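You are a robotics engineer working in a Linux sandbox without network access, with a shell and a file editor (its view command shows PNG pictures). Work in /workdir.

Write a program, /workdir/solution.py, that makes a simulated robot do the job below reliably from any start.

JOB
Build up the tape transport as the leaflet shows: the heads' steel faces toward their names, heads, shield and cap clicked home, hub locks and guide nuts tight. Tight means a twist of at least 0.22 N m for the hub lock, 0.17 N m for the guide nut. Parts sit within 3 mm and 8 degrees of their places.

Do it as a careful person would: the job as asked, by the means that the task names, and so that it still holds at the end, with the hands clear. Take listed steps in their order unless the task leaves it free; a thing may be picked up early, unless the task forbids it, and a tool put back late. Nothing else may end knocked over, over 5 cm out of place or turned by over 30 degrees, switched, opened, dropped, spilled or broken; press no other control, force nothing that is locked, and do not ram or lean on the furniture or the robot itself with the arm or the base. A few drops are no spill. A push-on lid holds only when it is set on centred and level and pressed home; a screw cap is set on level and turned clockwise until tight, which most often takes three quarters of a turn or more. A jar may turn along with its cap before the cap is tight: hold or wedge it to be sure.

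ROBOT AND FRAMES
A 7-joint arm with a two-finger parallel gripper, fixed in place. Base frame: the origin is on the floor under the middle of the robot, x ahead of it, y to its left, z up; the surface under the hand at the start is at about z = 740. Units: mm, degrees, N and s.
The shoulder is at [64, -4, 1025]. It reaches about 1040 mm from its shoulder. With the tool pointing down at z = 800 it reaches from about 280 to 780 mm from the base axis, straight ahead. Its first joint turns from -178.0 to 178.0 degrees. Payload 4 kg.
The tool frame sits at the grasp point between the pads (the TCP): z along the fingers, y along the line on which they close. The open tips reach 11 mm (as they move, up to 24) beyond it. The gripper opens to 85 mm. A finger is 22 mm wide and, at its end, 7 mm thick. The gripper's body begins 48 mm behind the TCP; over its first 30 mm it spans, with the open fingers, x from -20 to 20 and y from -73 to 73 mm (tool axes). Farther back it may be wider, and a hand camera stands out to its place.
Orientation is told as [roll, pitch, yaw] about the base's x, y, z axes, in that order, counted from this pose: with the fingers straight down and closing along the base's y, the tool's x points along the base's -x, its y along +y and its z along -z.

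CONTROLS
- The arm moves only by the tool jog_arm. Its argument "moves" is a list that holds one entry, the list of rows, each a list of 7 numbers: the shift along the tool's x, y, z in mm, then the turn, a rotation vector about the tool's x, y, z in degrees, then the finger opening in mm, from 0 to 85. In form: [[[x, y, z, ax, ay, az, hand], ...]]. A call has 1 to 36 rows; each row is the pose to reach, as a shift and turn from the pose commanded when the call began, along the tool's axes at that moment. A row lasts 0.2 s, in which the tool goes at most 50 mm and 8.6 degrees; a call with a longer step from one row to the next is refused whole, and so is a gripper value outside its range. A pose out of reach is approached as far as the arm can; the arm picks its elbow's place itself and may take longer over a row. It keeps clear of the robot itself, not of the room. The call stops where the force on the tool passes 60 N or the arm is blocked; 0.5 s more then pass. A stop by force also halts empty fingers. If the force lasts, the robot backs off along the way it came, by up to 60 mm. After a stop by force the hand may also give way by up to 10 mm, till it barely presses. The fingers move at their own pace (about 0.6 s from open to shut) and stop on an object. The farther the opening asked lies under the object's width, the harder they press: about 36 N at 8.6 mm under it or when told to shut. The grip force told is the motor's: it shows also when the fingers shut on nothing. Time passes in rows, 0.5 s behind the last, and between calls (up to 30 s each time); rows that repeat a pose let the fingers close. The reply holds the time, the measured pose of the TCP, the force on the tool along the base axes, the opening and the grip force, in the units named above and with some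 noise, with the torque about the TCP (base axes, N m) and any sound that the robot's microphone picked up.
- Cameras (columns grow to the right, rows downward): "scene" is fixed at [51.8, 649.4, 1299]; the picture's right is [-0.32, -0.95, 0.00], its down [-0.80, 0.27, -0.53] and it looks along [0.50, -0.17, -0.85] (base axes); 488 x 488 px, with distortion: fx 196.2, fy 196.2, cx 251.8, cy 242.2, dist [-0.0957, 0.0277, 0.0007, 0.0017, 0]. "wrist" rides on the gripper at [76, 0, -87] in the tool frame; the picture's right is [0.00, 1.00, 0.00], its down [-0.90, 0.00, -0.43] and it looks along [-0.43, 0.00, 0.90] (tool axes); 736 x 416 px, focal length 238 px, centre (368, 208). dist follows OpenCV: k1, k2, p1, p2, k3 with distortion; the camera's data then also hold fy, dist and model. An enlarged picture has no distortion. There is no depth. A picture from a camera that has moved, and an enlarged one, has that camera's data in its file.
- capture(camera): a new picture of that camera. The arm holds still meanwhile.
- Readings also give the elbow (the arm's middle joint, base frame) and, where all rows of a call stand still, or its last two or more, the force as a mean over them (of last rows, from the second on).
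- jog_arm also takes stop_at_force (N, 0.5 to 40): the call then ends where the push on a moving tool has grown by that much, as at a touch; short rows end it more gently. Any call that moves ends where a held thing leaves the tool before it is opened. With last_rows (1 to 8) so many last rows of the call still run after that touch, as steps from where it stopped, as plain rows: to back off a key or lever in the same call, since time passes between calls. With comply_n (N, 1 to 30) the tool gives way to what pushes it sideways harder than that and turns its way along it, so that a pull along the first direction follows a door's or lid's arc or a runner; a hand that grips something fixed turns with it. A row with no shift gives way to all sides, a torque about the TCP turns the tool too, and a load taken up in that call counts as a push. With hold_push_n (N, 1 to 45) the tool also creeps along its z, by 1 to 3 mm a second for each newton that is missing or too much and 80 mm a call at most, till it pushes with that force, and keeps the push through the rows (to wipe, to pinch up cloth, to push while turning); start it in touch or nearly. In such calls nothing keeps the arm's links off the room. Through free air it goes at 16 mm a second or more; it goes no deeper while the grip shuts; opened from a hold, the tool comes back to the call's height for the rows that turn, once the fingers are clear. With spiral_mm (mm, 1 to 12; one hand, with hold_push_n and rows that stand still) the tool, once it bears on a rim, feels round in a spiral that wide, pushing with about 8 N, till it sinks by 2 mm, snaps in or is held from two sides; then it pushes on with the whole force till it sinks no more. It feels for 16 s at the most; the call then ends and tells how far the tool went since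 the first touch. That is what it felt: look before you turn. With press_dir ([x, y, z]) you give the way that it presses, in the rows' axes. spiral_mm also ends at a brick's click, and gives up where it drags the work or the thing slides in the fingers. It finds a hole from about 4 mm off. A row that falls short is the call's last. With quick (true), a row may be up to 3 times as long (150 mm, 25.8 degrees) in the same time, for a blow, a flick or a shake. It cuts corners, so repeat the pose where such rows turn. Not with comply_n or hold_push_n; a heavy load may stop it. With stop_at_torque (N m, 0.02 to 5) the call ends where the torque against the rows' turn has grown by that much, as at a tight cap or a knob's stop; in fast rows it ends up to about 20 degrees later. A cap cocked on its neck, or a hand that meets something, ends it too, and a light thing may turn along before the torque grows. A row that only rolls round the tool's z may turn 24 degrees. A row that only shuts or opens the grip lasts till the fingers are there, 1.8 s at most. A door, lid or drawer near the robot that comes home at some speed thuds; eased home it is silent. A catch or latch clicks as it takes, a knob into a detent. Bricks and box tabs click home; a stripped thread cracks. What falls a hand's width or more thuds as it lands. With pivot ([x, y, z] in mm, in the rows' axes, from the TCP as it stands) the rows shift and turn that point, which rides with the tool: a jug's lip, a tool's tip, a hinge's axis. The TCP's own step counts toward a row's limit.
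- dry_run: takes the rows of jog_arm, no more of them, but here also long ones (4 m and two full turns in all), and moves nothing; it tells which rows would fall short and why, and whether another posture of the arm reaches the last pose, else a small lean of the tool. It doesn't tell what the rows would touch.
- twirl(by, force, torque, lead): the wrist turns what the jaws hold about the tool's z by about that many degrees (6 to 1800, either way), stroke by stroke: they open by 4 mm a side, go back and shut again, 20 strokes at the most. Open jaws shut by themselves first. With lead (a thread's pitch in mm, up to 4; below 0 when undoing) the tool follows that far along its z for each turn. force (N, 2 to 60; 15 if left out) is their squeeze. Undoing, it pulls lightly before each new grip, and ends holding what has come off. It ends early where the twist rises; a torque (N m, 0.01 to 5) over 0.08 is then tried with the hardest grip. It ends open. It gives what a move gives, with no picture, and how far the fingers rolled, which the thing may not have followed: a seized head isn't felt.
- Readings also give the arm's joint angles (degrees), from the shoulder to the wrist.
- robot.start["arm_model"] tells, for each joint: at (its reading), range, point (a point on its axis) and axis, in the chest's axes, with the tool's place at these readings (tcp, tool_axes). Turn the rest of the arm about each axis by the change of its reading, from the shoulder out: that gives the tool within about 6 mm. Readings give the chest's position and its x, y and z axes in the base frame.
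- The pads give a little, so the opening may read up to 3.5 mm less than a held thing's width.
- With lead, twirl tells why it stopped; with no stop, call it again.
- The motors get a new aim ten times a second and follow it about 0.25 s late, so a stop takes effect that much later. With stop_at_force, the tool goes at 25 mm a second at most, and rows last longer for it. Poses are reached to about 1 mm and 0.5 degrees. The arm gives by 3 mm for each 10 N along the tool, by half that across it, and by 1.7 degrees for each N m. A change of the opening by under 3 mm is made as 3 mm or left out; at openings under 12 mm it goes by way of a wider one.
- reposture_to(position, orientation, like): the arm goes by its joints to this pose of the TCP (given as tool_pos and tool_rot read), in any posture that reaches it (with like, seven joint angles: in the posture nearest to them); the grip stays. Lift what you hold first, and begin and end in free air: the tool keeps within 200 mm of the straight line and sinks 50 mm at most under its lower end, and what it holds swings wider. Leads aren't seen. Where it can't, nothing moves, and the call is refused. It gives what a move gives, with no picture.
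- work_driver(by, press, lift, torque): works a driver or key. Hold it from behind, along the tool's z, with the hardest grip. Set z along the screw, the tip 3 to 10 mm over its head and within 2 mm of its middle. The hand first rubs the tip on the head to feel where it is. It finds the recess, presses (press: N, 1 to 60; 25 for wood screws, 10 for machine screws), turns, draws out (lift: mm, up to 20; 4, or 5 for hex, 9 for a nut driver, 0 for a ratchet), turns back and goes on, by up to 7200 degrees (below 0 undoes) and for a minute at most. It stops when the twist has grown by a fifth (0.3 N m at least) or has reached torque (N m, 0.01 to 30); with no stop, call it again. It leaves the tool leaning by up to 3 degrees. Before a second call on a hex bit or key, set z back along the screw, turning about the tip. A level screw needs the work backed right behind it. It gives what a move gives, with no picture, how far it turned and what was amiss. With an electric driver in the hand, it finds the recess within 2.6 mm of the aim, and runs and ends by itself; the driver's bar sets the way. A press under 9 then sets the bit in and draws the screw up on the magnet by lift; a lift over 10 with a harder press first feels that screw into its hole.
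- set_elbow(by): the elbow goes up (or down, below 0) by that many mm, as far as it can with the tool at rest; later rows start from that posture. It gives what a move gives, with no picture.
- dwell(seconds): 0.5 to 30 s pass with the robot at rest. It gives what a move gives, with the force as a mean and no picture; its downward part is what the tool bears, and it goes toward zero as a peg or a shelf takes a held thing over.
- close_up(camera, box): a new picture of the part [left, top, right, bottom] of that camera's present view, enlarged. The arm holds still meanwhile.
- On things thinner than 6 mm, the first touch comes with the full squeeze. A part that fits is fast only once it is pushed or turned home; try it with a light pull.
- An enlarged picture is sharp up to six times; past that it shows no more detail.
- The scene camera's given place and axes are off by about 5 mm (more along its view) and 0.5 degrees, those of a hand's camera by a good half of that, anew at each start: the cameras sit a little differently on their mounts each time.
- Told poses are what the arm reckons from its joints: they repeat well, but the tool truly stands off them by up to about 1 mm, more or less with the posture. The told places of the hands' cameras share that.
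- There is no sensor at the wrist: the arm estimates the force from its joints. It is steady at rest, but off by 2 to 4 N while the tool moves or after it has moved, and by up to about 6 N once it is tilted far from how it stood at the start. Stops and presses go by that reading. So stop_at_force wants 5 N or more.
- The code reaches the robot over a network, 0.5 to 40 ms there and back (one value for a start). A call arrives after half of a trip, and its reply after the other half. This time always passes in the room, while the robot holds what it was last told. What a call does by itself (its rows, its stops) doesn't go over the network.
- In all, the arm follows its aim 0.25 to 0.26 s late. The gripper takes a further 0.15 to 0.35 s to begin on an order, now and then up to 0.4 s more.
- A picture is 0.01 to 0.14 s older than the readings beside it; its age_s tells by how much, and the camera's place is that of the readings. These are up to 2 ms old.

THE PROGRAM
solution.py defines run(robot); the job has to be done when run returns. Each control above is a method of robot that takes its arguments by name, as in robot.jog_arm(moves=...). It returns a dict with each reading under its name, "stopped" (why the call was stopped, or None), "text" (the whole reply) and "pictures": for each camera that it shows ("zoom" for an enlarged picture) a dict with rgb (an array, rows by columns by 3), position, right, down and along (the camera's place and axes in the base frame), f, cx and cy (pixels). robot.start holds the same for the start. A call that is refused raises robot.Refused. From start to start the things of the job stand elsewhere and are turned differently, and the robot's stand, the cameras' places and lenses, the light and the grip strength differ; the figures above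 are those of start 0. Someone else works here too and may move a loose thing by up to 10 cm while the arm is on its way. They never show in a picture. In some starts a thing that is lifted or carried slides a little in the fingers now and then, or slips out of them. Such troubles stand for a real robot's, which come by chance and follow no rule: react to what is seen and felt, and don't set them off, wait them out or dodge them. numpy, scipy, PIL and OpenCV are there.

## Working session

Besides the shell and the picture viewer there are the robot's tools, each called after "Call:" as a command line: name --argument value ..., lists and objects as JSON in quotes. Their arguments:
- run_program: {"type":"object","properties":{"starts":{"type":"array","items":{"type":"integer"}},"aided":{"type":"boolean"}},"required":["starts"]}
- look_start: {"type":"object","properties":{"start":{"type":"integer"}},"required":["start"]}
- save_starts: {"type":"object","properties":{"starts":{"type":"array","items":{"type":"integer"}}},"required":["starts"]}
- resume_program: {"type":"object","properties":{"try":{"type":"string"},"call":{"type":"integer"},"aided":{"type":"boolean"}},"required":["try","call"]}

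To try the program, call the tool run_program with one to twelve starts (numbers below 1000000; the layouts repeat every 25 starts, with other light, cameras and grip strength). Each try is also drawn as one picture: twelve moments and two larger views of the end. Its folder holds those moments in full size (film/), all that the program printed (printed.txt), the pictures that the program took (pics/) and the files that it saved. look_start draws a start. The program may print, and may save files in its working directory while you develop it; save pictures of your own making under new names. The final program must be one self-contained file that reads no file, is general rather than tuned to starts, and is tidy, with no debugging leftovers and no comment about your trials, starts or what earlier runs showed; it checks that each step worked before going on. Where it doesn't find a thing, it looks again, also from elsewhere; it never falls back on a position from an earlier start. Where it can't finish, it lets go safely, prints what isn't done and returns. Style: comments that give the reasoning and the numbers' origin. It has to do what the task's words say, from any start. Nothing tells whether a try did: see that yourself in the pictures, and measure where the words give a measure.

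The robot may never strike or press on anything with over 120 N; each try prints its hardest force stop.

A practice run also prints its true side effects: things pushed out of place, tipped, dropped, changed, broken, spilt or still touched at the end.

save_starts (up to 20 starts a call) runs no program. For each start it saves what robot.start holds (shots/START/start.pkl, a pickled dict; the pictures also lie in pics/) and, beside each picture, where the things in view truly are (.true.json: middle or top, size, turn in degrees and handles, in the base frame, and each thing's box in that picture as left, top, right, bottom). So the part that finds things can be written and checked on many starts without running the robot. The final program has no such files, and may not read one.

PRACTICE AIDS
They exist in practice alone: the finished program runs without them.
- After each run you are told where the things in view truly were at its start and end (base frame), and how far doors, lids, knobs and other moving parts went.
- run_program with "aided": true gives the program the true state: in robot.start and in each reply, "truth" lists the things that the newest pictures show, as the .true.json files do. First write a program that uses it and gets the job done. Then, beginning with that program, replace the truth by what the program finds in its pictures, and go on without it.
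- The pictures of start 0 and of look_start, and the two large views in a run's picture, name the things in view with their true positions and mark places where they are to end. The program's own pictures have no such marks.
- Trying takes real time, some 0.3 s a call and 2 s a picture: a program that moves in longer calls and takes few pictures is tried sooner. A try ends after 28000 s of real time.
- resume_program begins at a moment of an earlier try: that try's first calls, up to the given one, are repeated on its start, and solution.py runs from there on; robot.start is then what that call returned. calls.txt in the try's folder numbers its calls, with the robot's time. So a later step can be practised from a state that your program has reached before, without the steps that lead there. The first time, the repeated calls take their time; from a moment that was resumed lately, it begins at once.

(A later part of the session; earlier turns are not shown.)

Call:
run_program --starts '[104,106,107,109,110,111,112,113,114,120]'

```text
start 104: the program ran to its end; ended at 1980 s after 721 calls; force stops 0; side effects: none; picture: runs/059_start104/film.png
truly, at the start (base frame, mm): transport deck middle [495.0, 340.0, 794.0], turned -45.0 degrees; reel table middle [382.0, 587.0, 758.0], turned -45.0 degrees; hub adaptor middle [274.0, 687.0, 763.0], turned 154.0 degrees; guide flange middle [318.0, 491.0, 752.0], turned 140.0 degrees; guide flange middle [252.0, 472.0, 752.0], turned -161.0 degrees; guide sleeve middle [184.0, 576.0, 756.0], turned 21.0 degrees; reel table middle [742.0, 226.0, 758.0], turned -45.0 degrees; hub adaptor middle [922.0, 160.0, 760.0], turned -9.0 degrees; guide flange middle [596.0, -8.0, 749.0], turned -128.0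 degrees; guide flange middle [819.0, -14.0, 744.0], turned 146.0 degrees; pinch roller middle [817.0, 104.0, 756.0], turned -118.0 degrees; hub lock middle [157.0, 631.0, 755.0], turned 20.0 degrees; guide nut middle [284.0, 566.0, 754.0], turned -63.0 degrees; hub lock middle [673.0, 113.0, 756.0], turned 8.0 degrees; guide nut middle [768.0, 81.0, 754.0], turned -125.0 degrees; black erase head middle [208.0, 610.0, 758.0], turned -114.0 degrees
truly, at the end (base frame, mm): transport deck middle [495.0, 340.0, 794.0], turned -45.0 degrees; reel table middle [471.0, 457.0, 801.0], turned -61.0 degrees; hub adaptor middle [471.0, 457.0, 812.0], turned 124.0 degrees; guide flange middle [355.0, 409.0, 820.0], turned -146.0 degrees; reel table middle [613.0, 316.0, 801.0], turned -29.0 degrees; hub adaptor middle [613.0, 316.0, 812.0], turned 56.0 degrees; guide flange middle [565.0, 200.0, 796.0], turned -169.0 degrees; guide flange middle [565.0, 200.0, 820.0], turned 161.0 degrees; guide sleeve middle [565.0, 200.0, 808.0], turned -16.0 degrees; pinch roller middle [487.0, 216.0, 801.0], turned -43.0 degrees; hub lock middle [471.0, 457.0, 835.0], turned -82.0 degrees; guide nut middle [355.0, 409.0, 830.0], turned -104.0 degrees; hub lock middle [613.0, 316.0, 835.0], turned 2.0 degrees; guide nut middle [565.0, 200.0, 830.0], turned -123.0 degrees; head shield middle [467.0, 325.0, 828.0], turned -45.0 degrees; roller cap middle [487.0, 215.0, 816.0], turned 160.0 degrees
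Setback: the pictures of the deck did not agree
Setback: the reel table slipped out
Setback: the reel table has moved
Setback: the reel table is not where it was
All parts are fitted.

start 106: the program ran to its end; ended at 2044 s after 730 calls; force stops 0; side effects: none; picture: runs/059_start106/film.png
truly, at the start (base frame, mm): transport deck middle [495.0, 269.0, 794.0], turned -45.0 degrees; reel table middle [382.0, 516.0, 758.0], turned -45.0 degrees; hub adaptor middle [301.0, 630.0, 763.0], turned 83.0 degrees; guide flange middle [334.0, 440.0, 752.0], turned -45.0 degrees; guide flange middle [284.0, 489.0, 752.0], turned -45.0 degrees; guide sleeve middle [268.0, 424.0, 756.0], turned -45.0 degrees; reel table middle [742.0, 156.0, 758.0], turned -45.0 degrees; hub adaptor middle [889.0, 42.0, 763.0], turned -42.0 degrees; guide flange middle [520.0, -3.0, 749.0], turned -52.0 degrees; guide flange middle [864.0, 181.0, 744.0], turned -180.0 degrees; guide sleeve middle [824.0, -51.0, 750.0], turned 52.0 degrees; pinch roller middle [749.0, 22.0, 756.0], turned 37.0 degrees; hub lock middle [203.0, 545.0, 756.0], turned 132.0 degrees; guide nut middle [161.0, 567.0, 752.0], turned 49.0 degrees; hub lock middle [798.0, -133.0, 748.0], turned 19.0 degrees; guide nut middle [703.0, 65.0, 754.0], turned -142.0 degrees
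truly, at the end (base frame, mm): transport deck middle [495.0, 269.0, 794.0], turned -45.0 degrees; reel table middle [613.0, 245.0, 801.0], turned -75.0 degrees; hub adaptor middle [471.0, 386.0, 812.0], turned 53.0 degrees; reel table middle [472.0, 386.0, 801.0], turned -11.0 degrees; hub adaptor middle [613.0, 245.0, 812.0], turned -73.0 degrees; guide flange middle [565.0, 129.0, 796.0], turned -91.0 degrees; guide flange middle [565.0, 129.0, 820.0], turned 120.0 degrees; guide sleeve middle [564.0, 128.0, 808.0], turned -105.0 degrees; pinch roller middle [486.0, 144.0, 801.0], turned 54.0 degrees; hub lock middle [471.0, 386.0, 835.0], turned 84.0 degrees; guide nut middle [355.0, 338.0, 830.0], turned -120.0 degrees; hub lock middle [613.0, 245.0, 835.0], turned 56.0 degrees; guide nut middle [564.0, 129.0, 830.0], turned -149.0 degrees; head shield middle [467.0, 255.0, 828.0], turned -45.0 degrees; roller cap middle [487.0, 144.0, 816.0], turned -154.0 degrees; green bench mat middle [492.0, 265.0, 749.0], turned -45.0 degrees
Setback: the reel table slipped out
Setback: the reel table has moved
Setback: the reel table is not where it was
Setback: the play head slipped out
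Setback: the guide flange slipped out
All parts are fitted.

start 107: the program ran to its end; ended at 1726 s after 586 calls; force stops 0; side effects: none; picture: runs/059_start107/film.png
truly, at the start (base frame, mm): transport deck middle [424.0, 410.0, 794.0], turned -45.0 degrees; reel table middle [311.0, 658.0, 758.0], turned -45.0 degrees; hub adaptor middle [225.0, 770.0, 763.0], turned 6.0 degrees; guide flange middle [108.0, 764.0, 744.0], turned -126.0 degrees; guide flange middle [213.0, 631.0, 752.0], turned -45.0 degrees; guide sleeve middle [180.0, 559.0, 756.0], turned -87.0 degrees; reel table middle [672.0, 297.0, 758.0], turned -45.0 degrees; hub adaptor middle [839.0, 218.0, 762.0], turned -143.0 degrees; guide flange middle [757.0, 374.0, 744.0], turned 67.0 degrees; guide flange middle [743.0, 236.0, 752.0], turned -135.0 degrees; guide sleeve middle [784.0, 109.0, 748.0], turned -108.0 degrees; pinch roller middle [747.0, 33.0, 748.0], turned -80.0 degrees; hub lock middle [189.0, 677.0, 756.0], turned 138.0 degrees; guide nut middle [126.0, 658.0, 754.0], turned -20.0 degrees; hub lock middle [694.0, 168.0, 756.0], turned 104.0 degrees; guide nut middle [671.0, 57.0, 754.0], turned -156.0 degrees
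truly, at the end (base frame, mm): transport deck middle [424.0, 410.0, 794.0], turned -45.0 degrees; reel table middle [400.0, 528.0, 801.0], turned -59.0 degrees; hub adaptor middle [400.0, 528.0, 812.0], turned -9.0 degrees; guide flange middle [284.0, 479.0, 820.0], turned -127.0 degrees; reel table middle [542.0, 386.0, 801.0], turned -30.0 degrees; hub adaptor middle [542.0, 386.0, 812.0], turned -68.0 degrees; guide flange middle [494.0, 271.0, 820.0], turned 22.0 degrees; guide flange middle [494.0, 271.0, 796.0], turned -91.0 degrees; guide sleeve middle [494.0, 270.0, 808.0], turned -93.0 degrees; pinch roller middle [416.0, 286.0, 801.0], turned -34.0 degrees; hub lock middle [400.0, 528.0, 835.0], turned 110.0 degrees; guide nut middle [284.0, 480.0, 830.0], turned -68.0 degrees; hub lock middle [542.0, 386.0, 835.0], turned 124.0 degrees; guide nut middle [494.0, 270.0, 830.0], turned -137.0 degrees; black erase head middle [366.0, 425.0, 803.0], turned -45.0 degrees; head shield middle [396.0, 396.0, 828.0], turned -45.0 degrees
All parts are fitted.

start 109: the program ran to its end; ended at 1911 s after 673 calls; force stops 0; side effects: none; picture: runs/059_start109/film.png
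truly, at the start (base frame, mm): transport deck middle [423.0, 417.0, 794.0], turned 53.0 degrees; reel table middle [320.0, 684.0, 758.0], turned 106.0 degrees; hub adaptor middle [193.0, 776.0, 763.0], turned -45.0 degrees; guide flange middle [213.0, 593.0, 752.0], turned 139.0 degrees; guide flange middle [173.0, 626.0, 752.0], turned 120.0 degrees; guide sleeve middle [19.0, 727.0, 750.0], turned -136.0 degrees; reel table middle [636.0, 332.0, 758.0], turned -45.0 degrees; hub adaptor middle [844.0, 260.0, 755.0], turned 131.0 degrees; guide flange middle [611.0, 40.0, 751.0], turned -16.0 degrees; guide flange middle [708.0, 133.0, 750.0], turned -143.0 degrees; guide sleeve middle [611.0, 248.0, 756.0], turned -65.0 degrees; pinch roller middle [648.0, 203.0, 756.0], turned -168.0 degrees; hub lock middle [84.0, 725.0, 756.0], turned -23.0 degrees; guide nut middle [109.0, 639.0, 754.0], turned -15.0 degrees; hub lock middle [692.0, 277.0, 756.0], turned -28.0 degrees; guide nut middle [703.0, 54.0, 746.0], turned 122.0 degrees
truly, at the end (base frame, mm): transport deck middle [423.0, 418.0, 794.0], turned 53.0 degrees; reel table middle [310.0, 377.0, 801.0], turned 27.0 degrees; hub adaptor middle [311.0, 377.0, 812.0], turned -127.0 degrees; guide flange middle [552.0, 507.0, 796.0], turned 148.0 degrees; guide flange middle [551.0, 507.0, 820.0], turned 83.0 degrees; reel table middle [430.0, 537.0, 801.0], turned -22.0 degrees; hub adaptor middle [430.0, 537.0, 812.0], turned 139.0 degrees; guide flange middle [375.0, 269.0, 796.0], turned 79.0 degrees; guide flange middle [375.0, 269.0, 820.0], turned -142.0 degrees; guide sleeve middle [375.0, 269.0, 808.0], turned -57.0 degrees; pinch roller middle [547.0, 427.0, 801.0], turned -175.0 degrees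; hub lock middle [430.0, 537.0, 835.0], turned -91.0 degrees; guide nut middle [552.0, 506.0, 830.0], turned -90.0 degrees; hub lock middle [310.0, 377.0, 835.0], turned -18.0 degrees; guide nut middle [375.0, 269.0, 830.0], turned 143.0 degrees; head shield middle [441.0, 392.0, 828.0], turned 54.0 degrees
Setback: the guide flange is not where it was
All parts are fitted.

start 110: the program ran to its end; ended at 1813 s after 630 calls; force stops 0; side effects: none; picture: runs/059_start110/film.png
truly, at the start (base frame, mm): transport deck middle [389.0, 375.0, 794.0], turned -45.0 degrees; reel table middle [276.0, 622.0, 758.0], turned -45.0 degrees; hub adaptor middle [193.0, 705.0, 763.0], turned -45.0 degrees; guide flange middle [183.0, 489.0, 752.0], turned 52.0 degrees; guide flange middle [218.0, 570.0, 752.0], turned -41.0 degrees; guide sleeve middle [25.0, 605.0, 756.0], turned -154.0 degrees; reel table middle [690.0, 315.0, 756.0], turned 54.0 degrees; hub adaptor middle [774.0, 215.0, 762.0], turned 14.0 degrees; guide flange middle [563.0, 180.0, 752.0], turned 155.0 degrees; guide flange middle [668.0, -20.0, 744.0], turned -144.0 degrees; guide sleeve middle [549.0, 114.0, 756.0], turned -24.0 degrees; pinch roller middle [821.0, 117.0, 748.0], turned 19.0 degrees; hub lock middle [93.0, 653.0, 756.0], turned -125.0 degrees; guide nut middle [141.0, 561.0, 754.0], turned 49.0 degrees; hub lock middle [629.0, 239.0, 756.0], turned 52.0 degrees; guide nut middle [625.0, 140.0, 754.0], turned -66.0 degrees
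truly, at the end (base frame, mm): transport deck middle [389.0, 375.0, 794.0], turned -45.0 degrees; reel table middle [365.0, 493.0, 801.0], turned -60.0 degrees; hub adaptor middle [365.0, 493.0, 812.0], turned -60.0 degrees; reel table middle [507.0, 351.0, 801.0], turned 70.0 degrees; hub adaptor middle [507.0, 351.0, 812.0], turned 75.0 degrees; guide flange middle [459.0, 235.0, 796.0], turned 169.0 degrees; guide flange middle [459.0, 235.0, 820.0], turned -113.0 degrees; guide sleeve middle [459.0, 235.0, 808.0], turned -9.0 degrees; pinch roller middle [380.0, 251.0, 801.0], turned 94.0 degrees; hub lock middle [365.0, 492.0, 835.0], turned -98.0 degrees; guide nut middle [249.0, 444.0, 830.0], turned 75.0 degrees; hub lock middle [507.0, 351.0, 835.0], turned 53.0 degrees; guide nut middle [458.0, 235.0, 830.0], turned -73.0 degrees; head shield middle [361.0, 361.0, 828.0], turned 135.0 degrees; roller cap middle [381.0, 251.0, 816.0], turned 30.0 degrees; green bench mat middle [385.0, 371.0, 749.0], turned -45.0 degrees
Setback: the guide nut is not where it was
All parts are fitted.

start 111: the program ran to its end; ended at 1916 s after 699 calls; force stops 0; side effects: none; picture: runs/059_start111/film.png
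truly, at the start (base frame, mm): transport deck middle [416.0, 344.0, 794.0], turned 44.0 degrees; reel table middle [310.0, 644.0, 758.0], turned -43.0 degrees; hub adaptor middle [193.0, 705.0, 763.0], turned -45.0 degrees; guide flange middle [221.0, 524.0, 752.0], turned 111.0 degrees; guide flange middle [161.0, 605.0, 752.0], turned 23.0 degrees; guide sleeve middle [23.0, 588.0, 756.0], turned 30.0 degrees; reel table middle [636.0, 262.0, 758.0], turned -45.0 degrees; hub adaptor middle [774.0, 113.0, 761.0], turned -139.0 degrees; guide flange middle [635.0, -55.0, 744.0], turned 123.0 degrees; guide flange middle [689.0, 179.0, 752.0], turned -9.0 degrees; guide sleeve middle [633.0, 120.0, 756.0], turned 10.0 degrees; pinch roller middle [590.0, 171.0, 756.0], turned 6.0 degrees; hub lock middle [121.0, 738.0, 754.0], turned -133.0 degrees; guide nut middle [103.0, 624.0, 754.0], turned -134.0 degrees; hub lock middle [730.0, 21.0, 748.0], turned 157.0 degrees; guide nut middle [674.0, -10.0, 746.0], turned -10.0 degrees
truly, at the end (base frame, mm): transport deck middle [417.0, 345.0, 794.0], turned 44.0 degrees; reel table middle [299.0, 323.0, 801.0], turned -59.0 degrees; hub adaptor middle [299.0, 323.0, 812.0], turned 14.0 degrees; guide flange middle [345.0, 206.0, 796.0], turned 65.0 degrees; guide flange middle [558.0, 412.0, 820.0], turned -7.0 degrees; reel table middle [443.0, 462.0, 801.0], turned -31.0 degrees; hub adaptor middle [442.0, 462.0, 812.0], turned -51.0 degrees; guide flange middle [346.0, 206.0, 820.0], turned 165.0 degrees; guide flange middle [558.0, 412.0, 796.0], turned 21.0 degrees; guide sleeve middle [346.0, 206.0, 808.0], turned 28.0 degrees; pinch roller middle [541.0, 334.0, 801.0], turned -9.0 degrees; hub lock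 middle [299.0, 322.0, 835.0], turned 89.0 degrees; guide nut middle [558.0, 412.0, 830.0], turned 120.0 degrees; hub lock middle [442.0, 462.0, 835.0], turned 179.0 degrees; guide nut middle [345.0, 206.0, 830.0], turned 4.0 degrees; black erase head middle [401.0, 287.0, 803.0], turned 44.0 degrees
Setback: the record head slipped out
Setback: the shield slipped out
Setback: the guide flange did not lie right between the fingers
Setback: the guide flange is not where it was
All parts are fitted.

start 112: the program ran to its end; ended at 2062 s after 765 calls; force stops 0; side effects: none; picture: runs/059_start112/film.png
truly, at the start (base frame, mm): transport deck middle [528.0, 83.0, 791.0], turned 178.0 degrees; reel table middle [585.0, 395.0, 758.0], turned -90.0 degrees; hub adaptor middle [590.0, 540.0, 763.0], turned -43.0 degrees; guide flange middle [464.0, 370.0, 752.0], turned 39.0 degrees; guide flange middle [365.0, 587.0, 750.0], turned -35.0 degrees; guide sleeve middle [458.0, 430.0, 756.0], turned 84.0 degrees; reel table middle [585.0, -115.0, 758.0], turned -90.0 degrees; hub adaptor middle [646.0, -302.0, 761.0], turned -129.0 degrees; guide flange middle [715.0, -87.0, 744.0], turned -149.0 degrees; guide flange middle [506.0, -352.0, 744.0], turned -53.0 degrees; guide sleeve middle [592.0, -207.0, 756.0], turned -160.0 degrees; pinch roller middle [425.0, -347.0, 748.0], turned -146.0 degrees; hub lock middle [501.0, 488.0, 756.0], turned -140.0 degrees; guide nut middle [421.0, 469.0, 754.0], turned -162.0 degrees; hub lock middle [435.0, -193.0, 756.0], turned 17.0 degrees; guide nut middle [543.0, -200.0, 754.0], turned 98.0 degrees
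truly, at the end (base frame, mm): transport deck middle [530.0, 83.0, 791.0], turned 178.0 degrees; reel table middle [428.0, 20.0, 800.0], turned -122.0 degrees; hub adaptor middle [429.0, 20.0, 811.0], turned -15.0 degrees; guide flange middle [383.0, 137.0, 796.0], turned 7.0 degrees; guide flange middle [384.0, 137.0, 820.0], turned -173.0 degrees; reel table middle [628.0, 14.0, 795.0], turned -77.0 degrees; hub adaptor middle [628.0, 14.0, 806.0], turned -91.0 degrees; guide flange middle [679.0, 129.0, 789.0], turned -106.0 degrees; guide flange middle [680.0, 129.0, 813.0], turned 4.0 degrees; guide sleeve middle [680.0, 129.0, 801.0], turned -131.0 degrees; pinch roller middle [451.0, 179.0, 799.0], turned -43.0 degrees; hub lock middle [429.0, 20.0, 834.0], turned 158.0 degrees; guide nut middle [384.0, 137.0, 830.0], turned 158.0 degrees; hub lock middle [629.0, 14.0, 829.0], turned 25.0 degrees; guide nut middle [680.0, 129.0, 824.0], turned 122.0 degrees; red record head middle [541.0, 113.0, 800.0], turned 178.0 degrees
Setback: the play head has moved
All parts are fitted.

start 113: the program ran to its end; ended at 1775 s after 601 calls; force stops 0; side effects: none; picture: runs/059_start113/film.png
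truly, at the start (base frame, mm): transport deck middle [520.0, 366.0, 794.0], turned -42.0 degrees; reel table middle [382.0, 587.0, 758.0], turned -45.0 degrees; hub adaptor middle [308.0, 688.0, 763.0], turned -102.0 degrees; guide flange middle [307.0, 467.0, 752.0], turned -150.0 degrees; guide flange middle [272.0, 579.0, 752.0], turned -71.0 degrees; guide sleeve middle [133.0, 598.0, 756.0], turned 152.0 degrees; reel table middle [794.0, 265.0, 758.0], turned 43.0 degrees; hub adaptor middle [825.0, 144.0, 763.0], turned -45.0 degrees; guide flange middle [657.0, 127.0, 752.0], turned -174.0 degrees; guide flange middle [914.0, 63.0, 744.0], turned 56.0 degrees; guide sleeve middle [891.0, 178.0, 752.0], turned 137.0 degrees; pinch roller middle [761.0, -24.0, 755.0], turned -178.0 degrees; hub lock middle [113.0, 553.0, 756.0], turned -58.0 degrees; guide nut middle [199.0, 647.0, 754.0], turned -165.0 degrees; hub lock middle [736.0, 177.0, 756.0], turned -15.0 degrees; guide nut middle [822.0, -40.0, 746.0], turned -16.0 degrees
truly, at the end (base frame, mm): transport deck middle [521.0, 366.0, 794.0], turned -42.0 degrees; reel table middle [491.0, 483.0, 801.0], turned -57.0 degrees; hub adaptor middle [491.0, 483.0, 812.0], turned -128.0 degrees; reel table middle [640.0, 349.0, 801.0], turned 16.0 degrees; hub adaptor middle [639.0, 349.0, 812.0], turned -27.0 degrees; guide flange middle [598.0, 230.0, 796.0], turned -171.0 degrees; guide flange middle [598.0, 231.0, 820.0], turned 46.0 degrees; guide sleeve middle [598.0, 230.0, 808.0], turned 63.0 degrees; pinch roller middle [519.0, 242.0, 801.0], turned -75.0 degrees; hub lock middle [491.0, 482.0, 835.0], turned -109.0 degrees; guide nut middle [377.0, 428.0, 830.0], turned 151.0 degrees;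 hub lock middle [639.0, 349.0, 835.0], turned -13.0 degrees; guide nut middle [597.0, 230.0, 830.0], turned -35.0 degrees; head shield middle [493.0, 351.0, 828.0], turned -42.0 degrees; roller cap middle [519.0, 242.0, 816.0], turned 147.0 degrees; green bench mat middle [492.0, 336.0, 749.0], turned -45.0 degrees
All parts are fitted.

start 114: the program ran to its end; ended at 1799 s after 648 calls; force stops 0; side effects: none; picture: runs/059_start114/film.png
truly, at the start (base frame, mm): transport deck middle [334.0, -349.0, 794.0], turned -135.0 degrees; reel table middle [622.0, -276.0, 758.0], turned -135.0 degrees; hub adaptor middle [747.0, -188.0, 763.0], turned 176.0 degrees; guide flange middle [546.0, -228.0, 752.0], turned -135.0 degrees; guide flange middle [638.0, -42.0, 752.0], turned -133.0 degrees; guide sleeve middle [602.0, -73.0, 756.0], turned 38.0 degrees; reel table middle [262.0, -636.0, 758.0], turned -135.0 degrees; hub adaptor middle [149.0, -861.0, 755.0], turned 142.0 degrees; guide flange middle [360.0, -650.0, 744.0], turned -36.0 degrees; guide flange middle [-18.0, -689.0, 744.0], turned -152.0 degrees; guide sleeve middle [131.0, -602.0, 756.0], turned 61.0 degrees; pinch roller middle [229.0, -799.0, 748.0], turned -135.0 degrees; hub lock middle [690.0, -71.0, 753.0], turned -75.0 degrees; guide nut middle [523.0, -171.0, 754.0], turned 85.0 degrees; hub lock middle [175.0, -711.0, 756.0], turned 163.0 degrees; guide nut middle [253.0, -744.0, 751.0], turned -167.0 degrees
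truly, at the end (base frame, mm): transport deck middle [334.0, -350.0, 794.0], turned -135.0 degrees; reel table middle [451.0, -326.0, 801.0], turned -149.0 degrees; hub adaptor middle [452.0, -326.0, 812.0], turned 147.0 degrees; guide flange middle [404.0, -210.0, 796.0], turned -135.0 degrees; guide flange middle [404.0, -210.0, 820.0], turned -163.0 degrees; guide sleeve middle [403.0, -210.0, 808.0], turned 23.0 degrees; reel table middle [310.0, -467.0, 801.0], turned -120.0 degrees; hub adaptor middle [310.0, -467.0, 812.0], turned 112.0 degrees; guide flange middle [194.0, -419.0, 796.0], turned 15.0 degrees; guide flange middle [194.0, -419.0, 820.0], turned -107.0 degrees; pinch roller middle [209.0, -341.0, 801.0], turned 126.0 degrees; hub lock middle [451.0, -326.0, 835.0], turned 177.0 degrees; guide nut middle [403.0, -210.0, 830.0], turned 57.0 degrees; hub lock middle [310.0, -467.0, 835.0], turned 178.0 degrees; guide nut middle [194.0, -419.0, 830.0], turned 95.0 degrees; black erase head middle [349.0, -291.0, 804.0], turned -135.0 degrees
Setback: the hand was stopped on its way down
Setback: the erase head is not on its seat
All parts are fitted.

start 120: the program ran to its end; ended at 1860 s after 643 calls; force stops 0; side effects: none; picture: runs/059_start120/film.png
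truly, at the start (base frame, mm): transport deck middle [320.0, 390.0, 794.0], turned 52.0 degrees; reel table middle [221.0, 598.0, 758.0], turned 38.0 degrees; hub adaptor middle [81.0, 745.0, 763.0], turned -75.0 degrees; guide flange middle [157.0, 546.0, 752.0], turned -45.0 degrees; guide flange middle [27.0, 581.0, 752.0], turned 92.0 degrees; guide sleeve middle [-3.0, 635.0, 756.0], turned 115.0 degrees; reel table middle [553.0, 286.0, 758.0], turned -36.0 degrees; hub adaptor middle [648.0, 179.0, 763.0], turned -45.0 degrees; guide flange middle [489.0, 214.0, 752.0], turned -45.0 degrees; guide flange middle [563.0, 54.0, 752.0], turned -10.0 degrees; guide sleeve middle [633.0, 104.0, 756.0], turned -152.0 degrees; pinch roller middle [698.0, 51.0, 748.0], turned -18.0 degrees; hub lock middle [143.0, 665.0, 756.0], turned 131.0 degrees; guide nut middle [11.0, 681.0, 754.0], turned 176.0 degrees; hub lock middle [732.0, 195.0, 753.0], turned -34.0 degrees; guide nut middle [491.0, 156.0, 754.0], turned -140.0 degrees
truly, at the end (base frame, mm): transport deck middle [321.0, 390.0, 794.0], turned 52.0 degrees; reel table middle [207.0, 353.0, 801.0], turned 30.0 degrees; hub adaptor middle [207.0, 352.0, 812.0], turned 157.0 degrees; guide flange middle [451.0, 476.0, 796.0], turned -68.0 degrees; guide flange middle [451.0, 476.0, 820.0], turned 129.0 degrees; guide sleeve middle [451.0, 476.0, 808.0], turned 151.0 degrees; reel table middle [330.0, 509.0, 801.0], turned 1.0 degrees; hub adaptor middle [331.0, 510.0, 812.0], turned 7.0 degrees; guide flange middle [269.0, 243.0, 796.0], turned -23.0 degrees; guide flange middle [269.0, 243.0, 820.0], turned 41.0 degrees; guide sleeve middle [269.0, 243.0, 808.0], turned -115.0 degrees; pinch roller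 middle [445.0, 397.0, 801.0], turned -11.0 degrees; hub lock middle [207.0, 352.0, 835.0], turned 84.0 degrees; guide nut middle [451.0, 476.0, 830.0], turned 49.0 degrees; hub lock middle [330.0, 509.0, 835.0], turned -72.0 degrees; guide nut middle [269.0, 243.0, 830.0], turned -120.0 degrees
All parts are fitted.
```

```bash
cd /workdir; ls runs/059_start114 runs/059_start114/film; ls runs/059_start114/pics | wc -l; ls runs/059_start114/pics | tail -4; head -c 600 runs/059_start114/calls.txt; echo; grep -c . runs/059_start114/calls.txt; cat runs/059_start114/pics/$(ls runs/059_start114/pics | grep json | tail -1) | head -c 600; grep -h -o "snap\|thud\|crack" runs/059_*/calls.txt | sort | uniq -c
```

```text
runs/059_start114:
calls.txt
film
film.png
pics
printed.txt
solution.py

runs/059_start114/film:
00_0s.png
01_53s.png
02_101s.png
03_157s.png
04_226s.png
05_324s.png
06_483s.png
07_751s.png
08_1039s.png
09_1407s.png
10_1583s.png
11_1799s.png
366
697_zoom.json
697_zoom.png
699_zoom.json
699_zoom.png
1 0.0 s capture
2 8.6 s jog_arm
3 8.6 s close_up
4 10.8 s jog_arm
5 10.9 s close_up
6 13.9 s jog_arm
7 13.9 s close_up
8 13.9 s capture
9 16.1 s jog_arm
10 16.1 s close_up
11 19.2 s jog_arm
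12 19.2 s close_up
13 21.4 s jog_arm
14 21.4 s close_up
15 47.9 s jog_arm
16 48.7 s set_elbow
17 49.4 s jog_arm
18 49.4 s close_up
19 53.1 s jog_arm
20 53.1 s close_up
21 56.3 s jog_arm
22 56.3 s close_up
23 59.5 s jog_arm
24 59.5 s close_up
25 63.1 s jog_arm
26 64.3 s set_elbow
27 65.0 s jog_arm
28 65.0 s close_up
29 68.4 s jog_arm
30 68.4 s close_up
31 95.6 s jog_arm
32 95.6 s close_up
33 100.7 s jog_arm

648
{"position": [130.4, -321.5, 986.5], "right": [0.2353, 0.972, 0.0014], "down": [0.8779, -0.2132, 0.4288], "along": [0.417, -0.0997, -0.9034], "f": 1422.2, "cx": 383.0, "cy": 199.0, "age_s": 0.048}
```

```bash
cd /workdir; ls; ls runs | tail -15; ls runs/059_start104 ; wc solution.py; md5sum solution.py
```

```text
__pycache__
dev
dev_ctx4
dev_old
pics
runs
shots
solution.py
start0
view
058_start0
058_start1
058_start2
058_start3
058_start5
059_start104
059_start106
059_start107
059_start109
059_start110
059_start111
059_start112
059_start113
059_start114
059_start120
calls.txt
film
film.png
pics
printed.txt
solution.py
  1992  14077 109223 solution.py
274299d7244ee8b7684ff5e280c24e53  solution.py
```

```bash
cd /workdir; ls runs/059_start104/film; ls runs/059_start104/pics | tail -8; cat runs/059_start104/printed.txt; python3 -c "
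from PIL import Image
print(Image.open('runs/059_start104/film.png').size)
import glob
for f in sorted(glob.glob('runs/059_start104/film/*')): 
    try: print(f, Image.open(f).size)
    except Exception as e: print(f)
"; cmp solution.py runs/059_start104/solution.py
```

```text
00_0s.png
01_54s.png
02_90s.png
03_143s.png
04_254s.png
05_356s.png
06_540s.png
07_826s.png
08_1145s.png
09_1339s.png
10_1640s.png
11_1980s.png
760_zoom.json
760_zoom.png
761_zoom.json
761_zoom.png
770_zoom.json
770_zoom.png
772_zoom.json
772_zoom.png
Setback: the pictures of the deck did not agree
Setback: the reel table slipped out
Setback: the reel table has moved
Setback: the reel table is not where it was
All parts are fitted.
(1280, 1000)
runs/059_start104/film/00_0s.png (640, 400)
runs/059_start104/film/01_54s.png (640, 400)
runs/059_start104/film/02_90s.png (640, 400)
runs/059_start104/film/03_143s.png (640, 400)
runs/059_start104/film/04_254s.png (640, 400)
runs/059_start104/film/05_356s.png (640, 400)
runs/059_start104/film/06_540s.png (640, 400)
runs/059_start104/film/07_826s.png (640, 400)
runs/059_start104/film/08_1145s.png (640, 400)
runs/059_start104/film/09_1339s.png (640, 400)
runs/059_start104/film/10_1640s.png (640, 400)
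runs/059_start104/film/11_1980s.png (640, 400)
```

View /workdir/runs/059_start114/film.png

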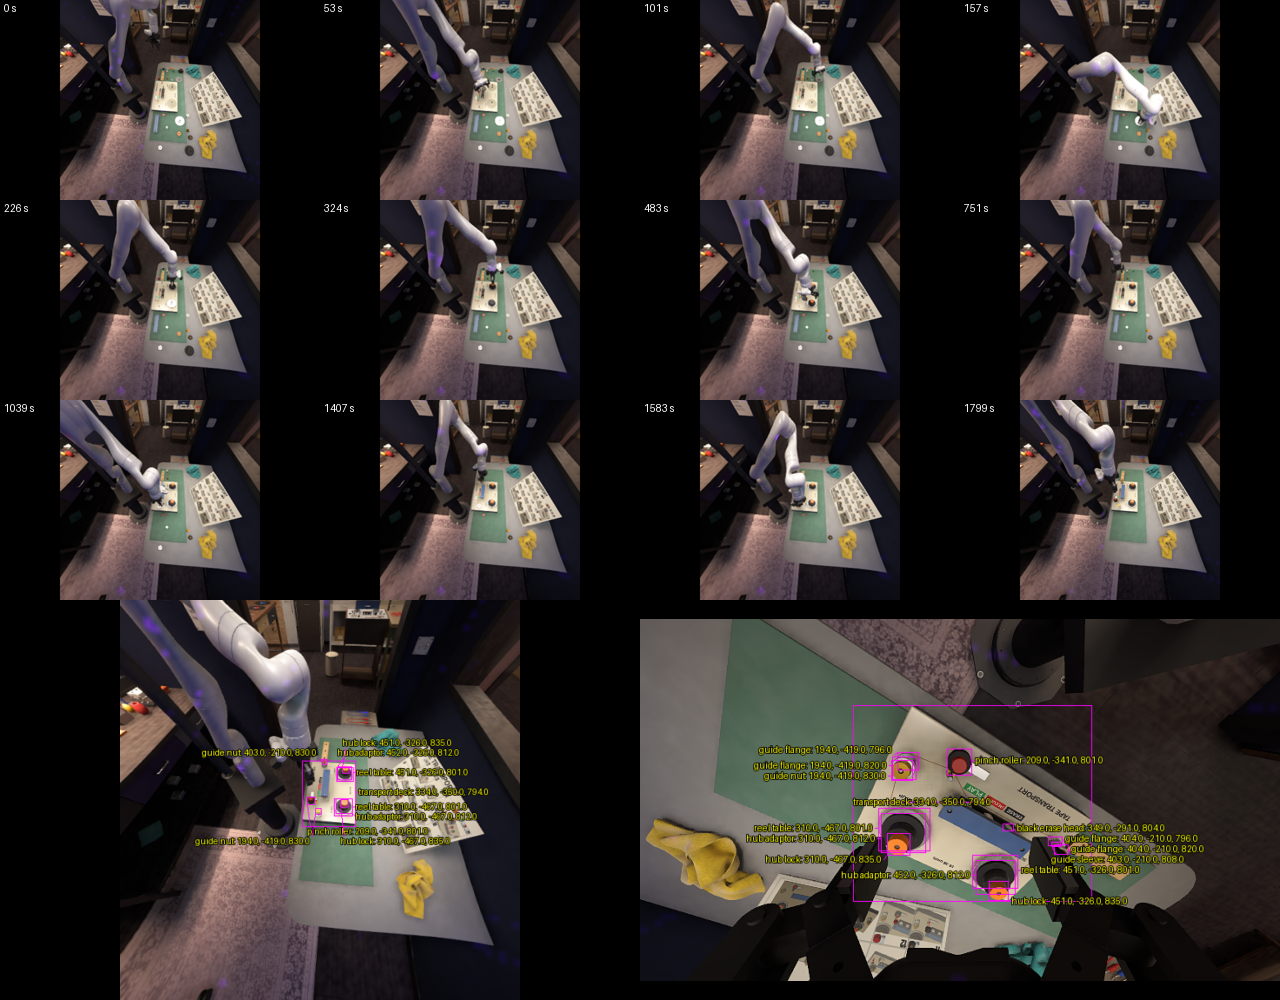

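```bash
cd /workdir; grep -n "^def \|^class \|    def " solution.py | head -150
```

```text
27:def unit(v):
32:def turn(axis, degrees):
36:def swing(a, b):
44:def angle(a, b):
48:def heading(degrees):
52:def frame(R=np.eye(3), p=(0, 0, 0)):
59:def shift(x=0.0, y=0.0, z=0.0):
63:def along(axis, distance, T):
67:def inv(T):
71:def apply(T, points):
75:def twist(v):
80:def apart(A, B):
88:class Setback(Exception):
91:    def __init__(self, reason, place=None, weight=1):
97:def spins(axis, degrees):
101:class Kinematics:
104:    def __init__(self, start):
114:    def wrist(self, T):
118:    def spare(self, T):
121:    def joints(self, T):
135:    def poses(self, q):
142:    def strain(self, T):
158:def line(A, B, step=40.0):
167:def paced(path):
176:class Arm:
183:    def __init__(self, robot):
189:    def note(self, reply, aim=None):
197:    def follow(self, path, opening=None, **options):
209:    def move(self, T, step=40.0, opening=None, **options):
212:    def grip(self, opening):
215:    def push(self, way, force):
224:    def feel(self, way, force):
229:    def raised(self, T, rise):
234:    def route(self, T, rise, drop):
241:    def lift_elbow(self):
248:    def tangled(self):
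253:    def untangle(self):
274:def ramp(value, none, full):
278:def blur(image, sigma):
282:class View:
285:    def __init__(self, picture, mount=np.eye(4), white=np.ones(3)):
297:    def gradients(self):
308:    def project(self, points):
320:    def ray(self, pixels):
324:    def inside(self, pixels, margin=1):
328:    def sees(self, points, covers=()):
340:    def plan(self, image, points):
349:    def tint(self, name):
371:class Shape:
381:    def __init__(self, rounds=(), boxes=(), rings=(), panels=(), curves=(), plain=(), tints=(), pitch=2.0, least=3):
388:        def ring(x, y, r, z):
392:        def line(a, b):
397:        def panel(x0, x1, y0, y1, z):
423:    def patches(self):
425:        def cells(low, high):
448:    def distance(self, points):
457:    def entry(self, points, way, shrink=0.0):
473:    def hides(self, points, eye):
477:    def edges(self, eyes, every=1):
491:    def faces(self, eyes):
498:def sample(image, pixels):
504:def match_edges(shape, pose, view, reach, covers=()):
543:def pixel_jacobian(view, points, normal, about):
552:def edge_weights(offset, clear, scale, reach):
557:def fit_pose(shape, pose, views, reaches=(3, 2, 1.2, 0.8, 0.5), covers=(), anchor=None):
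584:def edge_support(shape, pose, views, covers=(), slack=0.6, least=0.15):
601:def fit_mount(shape, pose, views, mount, reaches, height=None):
646:class Kind:
654:    def __init__(self, name, shape, attitudes=(), tint=None, grips=(), alike=(np.eye(4),)):
661:def leanings(tilts):
667:def spun(rests, step, around=360):
671:def turned(name, tint, steps, tilts, band, thickness, bores, pitch=1.5, blind=None):
690:def head(name, tint):
747:def reach_of(width):
752:def hand_boxes(width):
766:def hand_shape(width):
771:def hand_points(width):
783:def grasp_families(kind):
806:class Seat:
813:    def __init__(self, kind, xy, z, mouth, click=False, torque=0.0, pitch=0.0, base=DECK, yaw=0):
838:def level_grid(centre, cell, nx, ny=None):
843:def edge_field(image):
851:def bustle(field, radius):
857:def tint_weights(shape, seen):
868:def matches(shape, R, views, spot, span, covers):
889:        def flat(points):
918:def guesses(kind, views, spot, span, covers, count):
930:def spill(kind, pose, view):
942:def judge(kind, pose, views, covers=()):
956:def settle(shape, pose, views, covers=(), reach=None):
964:def identify(kind, views, spot, span, covers=()):
971:class Chart:
979:    def __init__(self, views, grid, allowed, trust):
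984:    def likeness(self, number, seen, kind, radius):
998:    def spots(self, kind, count, covers):
1017:class ChangeChart(Chart):
1020:    def __init__(self, views, earlier, grid, trust):
1028:    def likeness(self, number, seen, kind, radius):
1033:def find_mat(view):
1055:def find_leaflet(views, mat, covers):
1075:class Thing:
1082:    def __init__(self, kind, pose, score=1.0):
1088:    def middle(self):
1091:    def like_poses(self):
1094:    def overlaps(self, other):
1101:    def heights(self):
1112:class Relief:
1117:    def __init__(self, things, margin=2):
1126:    def height(self, points):
1130:    def clears(self, poses, points, gap):
1151:def outward(point):
1155:def hanging(ahead, lean=0.0, roll=0.0):
1160:class Bench:
1163:    def __init__(self, robot):
1178:    def relief(self, without=None, margin=2):
1181:    def covers(self, without=None):
1185:    def outline(self, opening):
1191:    def inboard(self, poses):
1196:    def travel(self, T, opening=None, least_rise=0.0):
1218:    def picture(self, point=None, half=None):
1240:    def stance(self, R, point, distance):
1244:    def overview(self, mat):
1257:    def survey(self):
1286:    def fit_mat(self, guess, views):
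1293:    def calibrate(self, views):
1311:    def ground(self, points):
1321:    def footings(self, kind, point, without=None):
1328:    def rested(self, shape, pose, doubt=4):
1337:    def plausible(self, thing):
1346:    def lacking(self, kind):
1349:    def take_stock(self, views, earlier=None):
1383:def lean_of(tools):
1387:class Goal:
1390:    def __init__(self, poses, costs=0.0, seats=None):
1395:class Planner(Bench):
1398:    def base_of(self, seat):
1401:    def seat_pose(self, seat):
1404:    def seat_goal(self, seats):
1412:    def free_spots(self, thing):
1430:    def mat_goal(self, thing, turns):
1437:    def upright_goal(self, thing):
1446:    def lying_goal(self, thing, seat):
1466:    def goals(self, thing, seat):
1476:    def effort(self, tools, easy_lean):
1488:    def cheapest(self, relief, tools, costs, widths, limit=np.inf):
1498:    def placing(self, goal, grasp):
1502:    def landing(self, relief, goal, grasp, thickness, limit):
1508:    def plan(self, thing, seat):
1532:    def way_out(self, thing):
1541:    def plan_nudge(self, thing, run):
```

```bash
cd /workdir; ls dev | head -100; cat runs/059_start114/printed.txt; ls runs/059_start114/pics | wc -l; cat runs/059_start114/pics/$(ls runs/059_start114/pics | grep zoom.json | tail -1)
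```

```text
bak
base.py
bundle.py
dbg.py
deck0.py
deckfit.pkl
decks.pkl
draw.py
e1.py
e10.py
e11.py
e12.py
e13.py
e14.py
e15.py
e16.py
e2.py
e3.py
e4.py
e5.py
e6.py
e7.py
e8.py
e9.py
ed.py
k.py
l.sh
last_solution.py
lib0.py
m.py
mat0.py
mats.pkl
mk.sh
mkfinal.py
mont.py
mount3.pkl
p0_head.py
p1_arm.py
p2_cam.py
p3_shape.py
p4_parts.py
p5_find.py
p6_world.py
p7_look.py
p8_plan.py
p9_work.py
q.sh
rect.py
resume.txt
s.py
t.py
t2.py
thead.py
things0.pkl
things12.pkl
things13.pkl
things16.pkl
things19.pkl
things2.pkl
things5.pkl
things7.pkl
things9.pkl
tr.py
tstock.py
util.py
v.py
x.py
Setback: the hand was stopped on its way down
Setback: the erase head is not on its seat
All parts are fitted.
366
{"position": [130.4, -321.5, 986.5], "right": [0.2353, 0.972, 0.0014], "down": [0.8779, -0.2132, 0.4288], "along": [0.417, -0.0997, -0.9034], "f": 1422.2, "cx": 383.0, "cy": 199.0, "age_s": 0.048}
```

```bash
cd /workdir; sed -n 1,26p solution.py; sed -n 685,836p solution.py
```

```text
"""Builds up the tape transport as its leaflet shows.

The scene camera only finds the mat. All else is measured with the wrist camera, by laying models of the
parts over its pictures; the deck serves as the target that tells how that camera sits on the hand.
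For each step of the leaflet the part is looked at from close by, taken in a way that also suits its seat
(by way of the mat or the rack, if it has to be righted), measured again in the hand, and lowered by feel.
A step counts as done when the camera, a click or the rising twist says so. After a setback the hand is
made free, whatever is missing is searched for, and the step is begun again.

Lengths are in mm, angles in degrees and forces in N; a pose is a 4 x 4 frame.
"""
import contextlib
import functools
import itertools
import math
import re

import cv2
import numpy as np
from scipy import sparse
from scipy.spatial.transform import Rotation

X, Y, UP = np.eye(3)
FLIP = np.diag([-1.0, 1.0, -1.0])        # tool axes at roll = pitch = yaw = 0


    if len(steps) == 1:
        grips.append((frame(turn(X, 90), (0, 0, feet[-1] / 2)), 6, 6, feet[-1], 0))
    return Kind(name, shape, leanings(tilts), tint, grips, alike)


def head(name, tint):
    """A head's frame lies under its body, in the middle of the peg; the steel face looks along -y.

    That face mirrors the mat and shows no clear edges, so it is mostly the peg that tells the attitude,
    and a grip from face to back is best: it settles what the camera measures least well.
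    """
    shape = Shape(boxes=[(-9.7, 9.7, -6.9, 10.7, 0.3, 21.6), (-5.6, 5.6, -3.15, 3.15, -6.8, 0.3)],
                  curves=[[heading(a) * (9.8, -5.8, 0) + (0, -7, z) for a in range(12, 180, 12)] for z in (0.3, 21.6)],
                  plain=[(-8.4, 8.4, -10.2, -6.9, 0.5, 21.4), (-4.5, 4.5, -12.6, -10.2, 0.5, 21.4)],
                  tints=[tint, "brass"], pitch=1.8, least=10)
    rests = [turn(axis, 90) for axis in (X, -X, Y, -Y)] + [turn(X, 180), np.eye(3)]
    tipped = [turn(heading(way), tilt) @ rest for rest in rests for tilt in (18, 36) for way in range(0, 360, 90)]
    tipped += [turn(heading(way), 26) @ rest for rest in rests for way in range(45, 360, 90)]
    grips = [(frame(turn(UP, yaw), (0, -1, 11)), 4, 11, 24, 0) for yaw in (0, 180)]
    grips += [(frame(turn(UP, yaw), (0, 1, 11)), 8, 11, 20, 1.5) for yaw in (90, 270)]
    grips += [(frame(turn(X, roll), (0, 0, 7.4)), 6, 4, 29, 0) for roll in (90, 270)]
    return Kind(name, shape, spun(rests, 10) + spun(tipped, 20), tint, grips)


DECK = Kind("deck", Shape(
    rounds=[(*p, *size) for p in SPINDLES for size in ((10.3, 0, 3), (3.9, 3, 51.2))]
    + [(*p, *size) for p in GUIDES for size in ((7.9, 0, 4), (2.9, 4, 47.3))]
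    + [(*p, *size) for p in SHIELD_POSTS for size in ((5, 0, 35.4), (3, 35.4, 43.3))]
    + [(82, -68, 7.6, 0, 4), (82, -68, 3.9, 4, 27.5), (*PIN, 2.9, 5, 30.3)],
    boxes=[(-179.2, 179.2, -124.2, 124.2, -4, 0), (-68, 48, -44, -16, 0, 8), (29.7, 90.3, -101.3, -86.7, 0, 5)],
    plain=[(-179.2, 179.2, -124.2, 124.2, -40, -4)], rings=[(*p, 49.3, 0) for p in SPINDLES],
    panels=[(x - 6.55, x + 6.55, y - 4.15, y + 4.15, 8) for x, y in SOCKETS]
    + [(x - 19.15, x + 19.15, -68.4, -56.1, 0) for x, _ in SOCKETS],
    tints=[None] * 15 + ["bright", "black"], pitch=3), spun([np.eye(3)], 3), "bright")
RACK = Kind("rack", Shape(boxes=[(-85, 85, -18, 18, 0, 10)], tints=["wood"],
                          panels=[(x - 6.6, x + 6.6, -4.15, 4.15, 10) for x, _ in SLOTS]),
            spun([np.eye(3)], 3, 180), "wood")
MAT = Kind("mat", Shape(boxes=[(-439.5, 439.5, -159.5, 159.5, -8, 0)], pitch=8))
LEAFLET = Kind("leaflet", Shape(boxes=[(-220, 220, -5, 300, -30, 7)], pitch=12))
LEAFLET_SLOPE = 62

ANY_TILT = (0, 13, 26, 39, 55, 72, 90)
REEL = turned("reel table", "steel", [(44.5, 6), (15.4, 20)], (0, 6, 12, 24, 36, 48, 61, 75),
              (6.5, 20), 32, [4.8], pitch=2)
ADAPTOR = turned("hub adaptor", "black", [(37.8, 8), (24.8, 30)], (0, 8, 16, 28, 40, 54, 70, 87, 104, 120),
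                 (10, 30), 50, [4.7], pitch=2)
LOCK = turned("hub lock", "orange", [(16, 16)], ANY_TILT, (2, 16), 32, [4.4])
FLANGE = turned("guide flange", "steel", [(15.6, 8)], ANY_TILT, (0, 8), 32, [3.9])
SLEEVE = turned("guide sleeve", "pale", [(10.4, 15.6)], ANY_TILT, (0.5, 15.6), 21, [3.5])
NUT = turned("guide nut", "brass", [(12.1, 13)], ANY_TILT, (1.5, 13), 24.5, [3.8])
ROLLER = turned("pinch roller", "black", [(18, 15.4)], ANY_TILT, (1, 15.4), 36, [3.5, 7.6])
CAP = turned("cap", "red", [(10.8, 12.6)], ANY_TILT + (108, 125, 141, 160, 180), (0.5, 12.6), 22, [3.6], blind=10)
SHIELD = Kind("shield", Shape(boxes=[(-80, 80, -16.9, 16.9, 0.2, 11.8)], tints=["blue"],
                              rings=[(x, 0, 3.6, z) for x in (-70, 70) for z in (0.2, 11.8)]),
              spun([turn(X, roll) for roll in (0, -15, 15, -30, 30, -60, 60, 90)]
                   + [turn(Y, -12), turn(Y, 12)], 3, 180), "blue",
              [(shift(x, 0, 6), 9, 6, 34, x / 7) for x in (0, 30, 55)], frame(spins(UP, [0, 180])))
HEADS = ERASE, RECORD, PLAY = head("erase head", "black"), head("record head", "red"), head("play head", "green")
STOCK = {RACK: 1, SHIELD: 1, REEL: 2, ADAPTOR: 2, ROLLER: 1, LOCK: 2, NUT: 2, SLEEVE: 2, FLANGE: 4, CAP: 1, RECORD: 1,
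         PLAY: 1, ERASE: 1}


def reach_of(width):
    """How far the fingertips stand beyond the TCP; they swing on links of 57 mm."""
    return 24 - 57.15 * (0.996 - math.sqrt(1 - ((width / 2 - 5.2) / 57.15) ** 2))


def hand_boxes(width):
    """The two fingers from tip to knuckle, the palm, then with 5 mm to spare: body, camera, housings and wrist.

    A finger is 22 mm wide and 7 mm thick at its end, and the camera sits at (76, 0, -87) in the tool frame.
    """
    w, tip = width / 2, reach_of(width)
    finger = [(11, w, w + 7.5, tip - 14, tip), (11, w, w + 10, tip - 26, tip - 14), (11, w, w + 15, tip - 38, tip - 26),
              (19.5, min(w, 12), w + 32, -78, tip - 38)]
    return [(-x, x, *sorted((s * y0, s * y1)), z0, z1) for x, y0, y1, z0, z1 in finger for s in (-1, 1)] + [
        (-20, 20, -40, 40, -78, -54), (-45, 45, -48, 48, -142, -74), (45, 109, -27, 27, -130, -74),
        (-80, 95, -53, 53, -200, -135), (-53, 53, -53, 53, -355, -200)]


@functools.lru_cache(None)
def hand_shape(width):
    return Shape(boxes=hand_boxes(width)[:10], pitch=40)


@functools.lru_cache(None)
def hand_points(width):
    """Points on the hand, tips first, close enough together that no post fits between them."""
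    clouds = []
    for number, box in enumerate(hand_boxes(width)):
        step = 3.7 if number < 4 else 6.5 if number < 11 else 11
        axes = [np.linspace(low, high, math.ceil((high - low) / step) + 1) for low, high in np.reshape(box, (3, 2))]
        points = np.stack(np.meshgrid(*axes), -1).reshape(-1, 3)
        clouds.append(points[((points == box[0::2]) | (points == box[1::2])).any(1)])
    return np.vstack(clouds)


@functools.lru_cache(None)
def grasp_families(kind):
    """All ways to hold a part, as (thickness, tool poses in the part's frame, their costs), best first.

    Within a family the tool leans alike about the closing line, and differs in depth and side shift.
    The more of the held faces lies well within the pads, the lower the cost.
    """
    families, leans = [], np.arange(-180, 180, 7.5)
    for (faces, half_width, half_height, thickness, cost), lean in itertools.product(kind.grips, leans):
        contact = apply(faces, [(x * half_width, 0, z * half_height)
                                for x in (-1, 0, 1) for z in np.linspace(-0.95, 0.95, 20)])
        tip, fingers, found = reach_of(thickness), hand_points(round(thickness + 5))[:450], []
        for side, depth in itertools.product((0, -3.5, 3.5, -7, 7), np.arange(half_height - 1.6, -5, -1.25)):
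            grasp = faces @ frame(turn(Y, lean) @ FLIP) @ shift(x=side, z=depth - tip)
            x, _, z = apply(inv(grasp), contact).T
            share = np.mean(ramp(np.abs(x), 10.5, 8) * ramp(tip - z, 0, 2.5))
            if share > 0.28 and kind.shape.distance(apply(grasp, fingers)).min() > 1.2:
                found.append((cost - 2 * math.log(share) + 0.04 * abs(side), grasp))
        if found:
            costs, grasps = zip(*sorted(found, key=lambda item: item[0]))
            families.append((thickness, np.array(grasps), costs))
    return families


class Seat:
    """Where a part goes on the deck or the rack, and how it is made fast there.

    z is the height of its underside when it is home, mouth that at which it first meets its post
    or socket. A screwed part has a torque to reach and a thread's pitch.
    """

    def __init__(self, kind, xy, z, mouth, click=False, torque=0.0, pitch=0.0, base=DECK, yaw=0):
        self.kind, self.pose, self.mouth, self.base = kind, frame(turn(UP, yaw), (*xy, z)), mouth, base
        self.depth = mouth - z
        self.entry = 0.9 if click and kind in HEADS else 4        # sunk by that much, it has found its hole
        self.click, self.torque, self.pitch = click, torque, pitch


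# The leaflet's steps in their order. The torques asked lie well over those needed (0.22 and 0.17 N m).
STEPS = [
    *(Seat(REEL, xy, 3, 52) for xy in SPINDLES),
    *(Seat(ADAPTOR, xy, 9, 52) for xy in SPINDLES),
    *(Seat(LOCK, xy, 39, 52, torque=0.34, pitch=1.25) for xy in SPINDLES),
    *(Seat(kind, xy, 8, 15, click=True) for kind, xy in zip(HEADS, SOCKETS)),
    Seat(SHIELD, np.mean(SHIELD_POSTS, 0), 35, 44, click=True),
    *(Seat(FLANGE, xy, 4, 48) for xy in GUIDES),
    *(Seat(SLEEVE, xy, 12, 48) for xy in GUIDES),
    *(Seat(FLANGE, xy, 28, 48) for xy in GUIDES),
    *(Seat(NUT, xy, 36, 48, torque=0.27, pitch=1.0) for xy in GUIDES),
    Seat(ROLLER, PIN, 5, 31),
    Seat(CAP, PIN, 21, 31, click=True),
]


# ---- Finding things in pictures --------------------------------------------------------------------------------------
```

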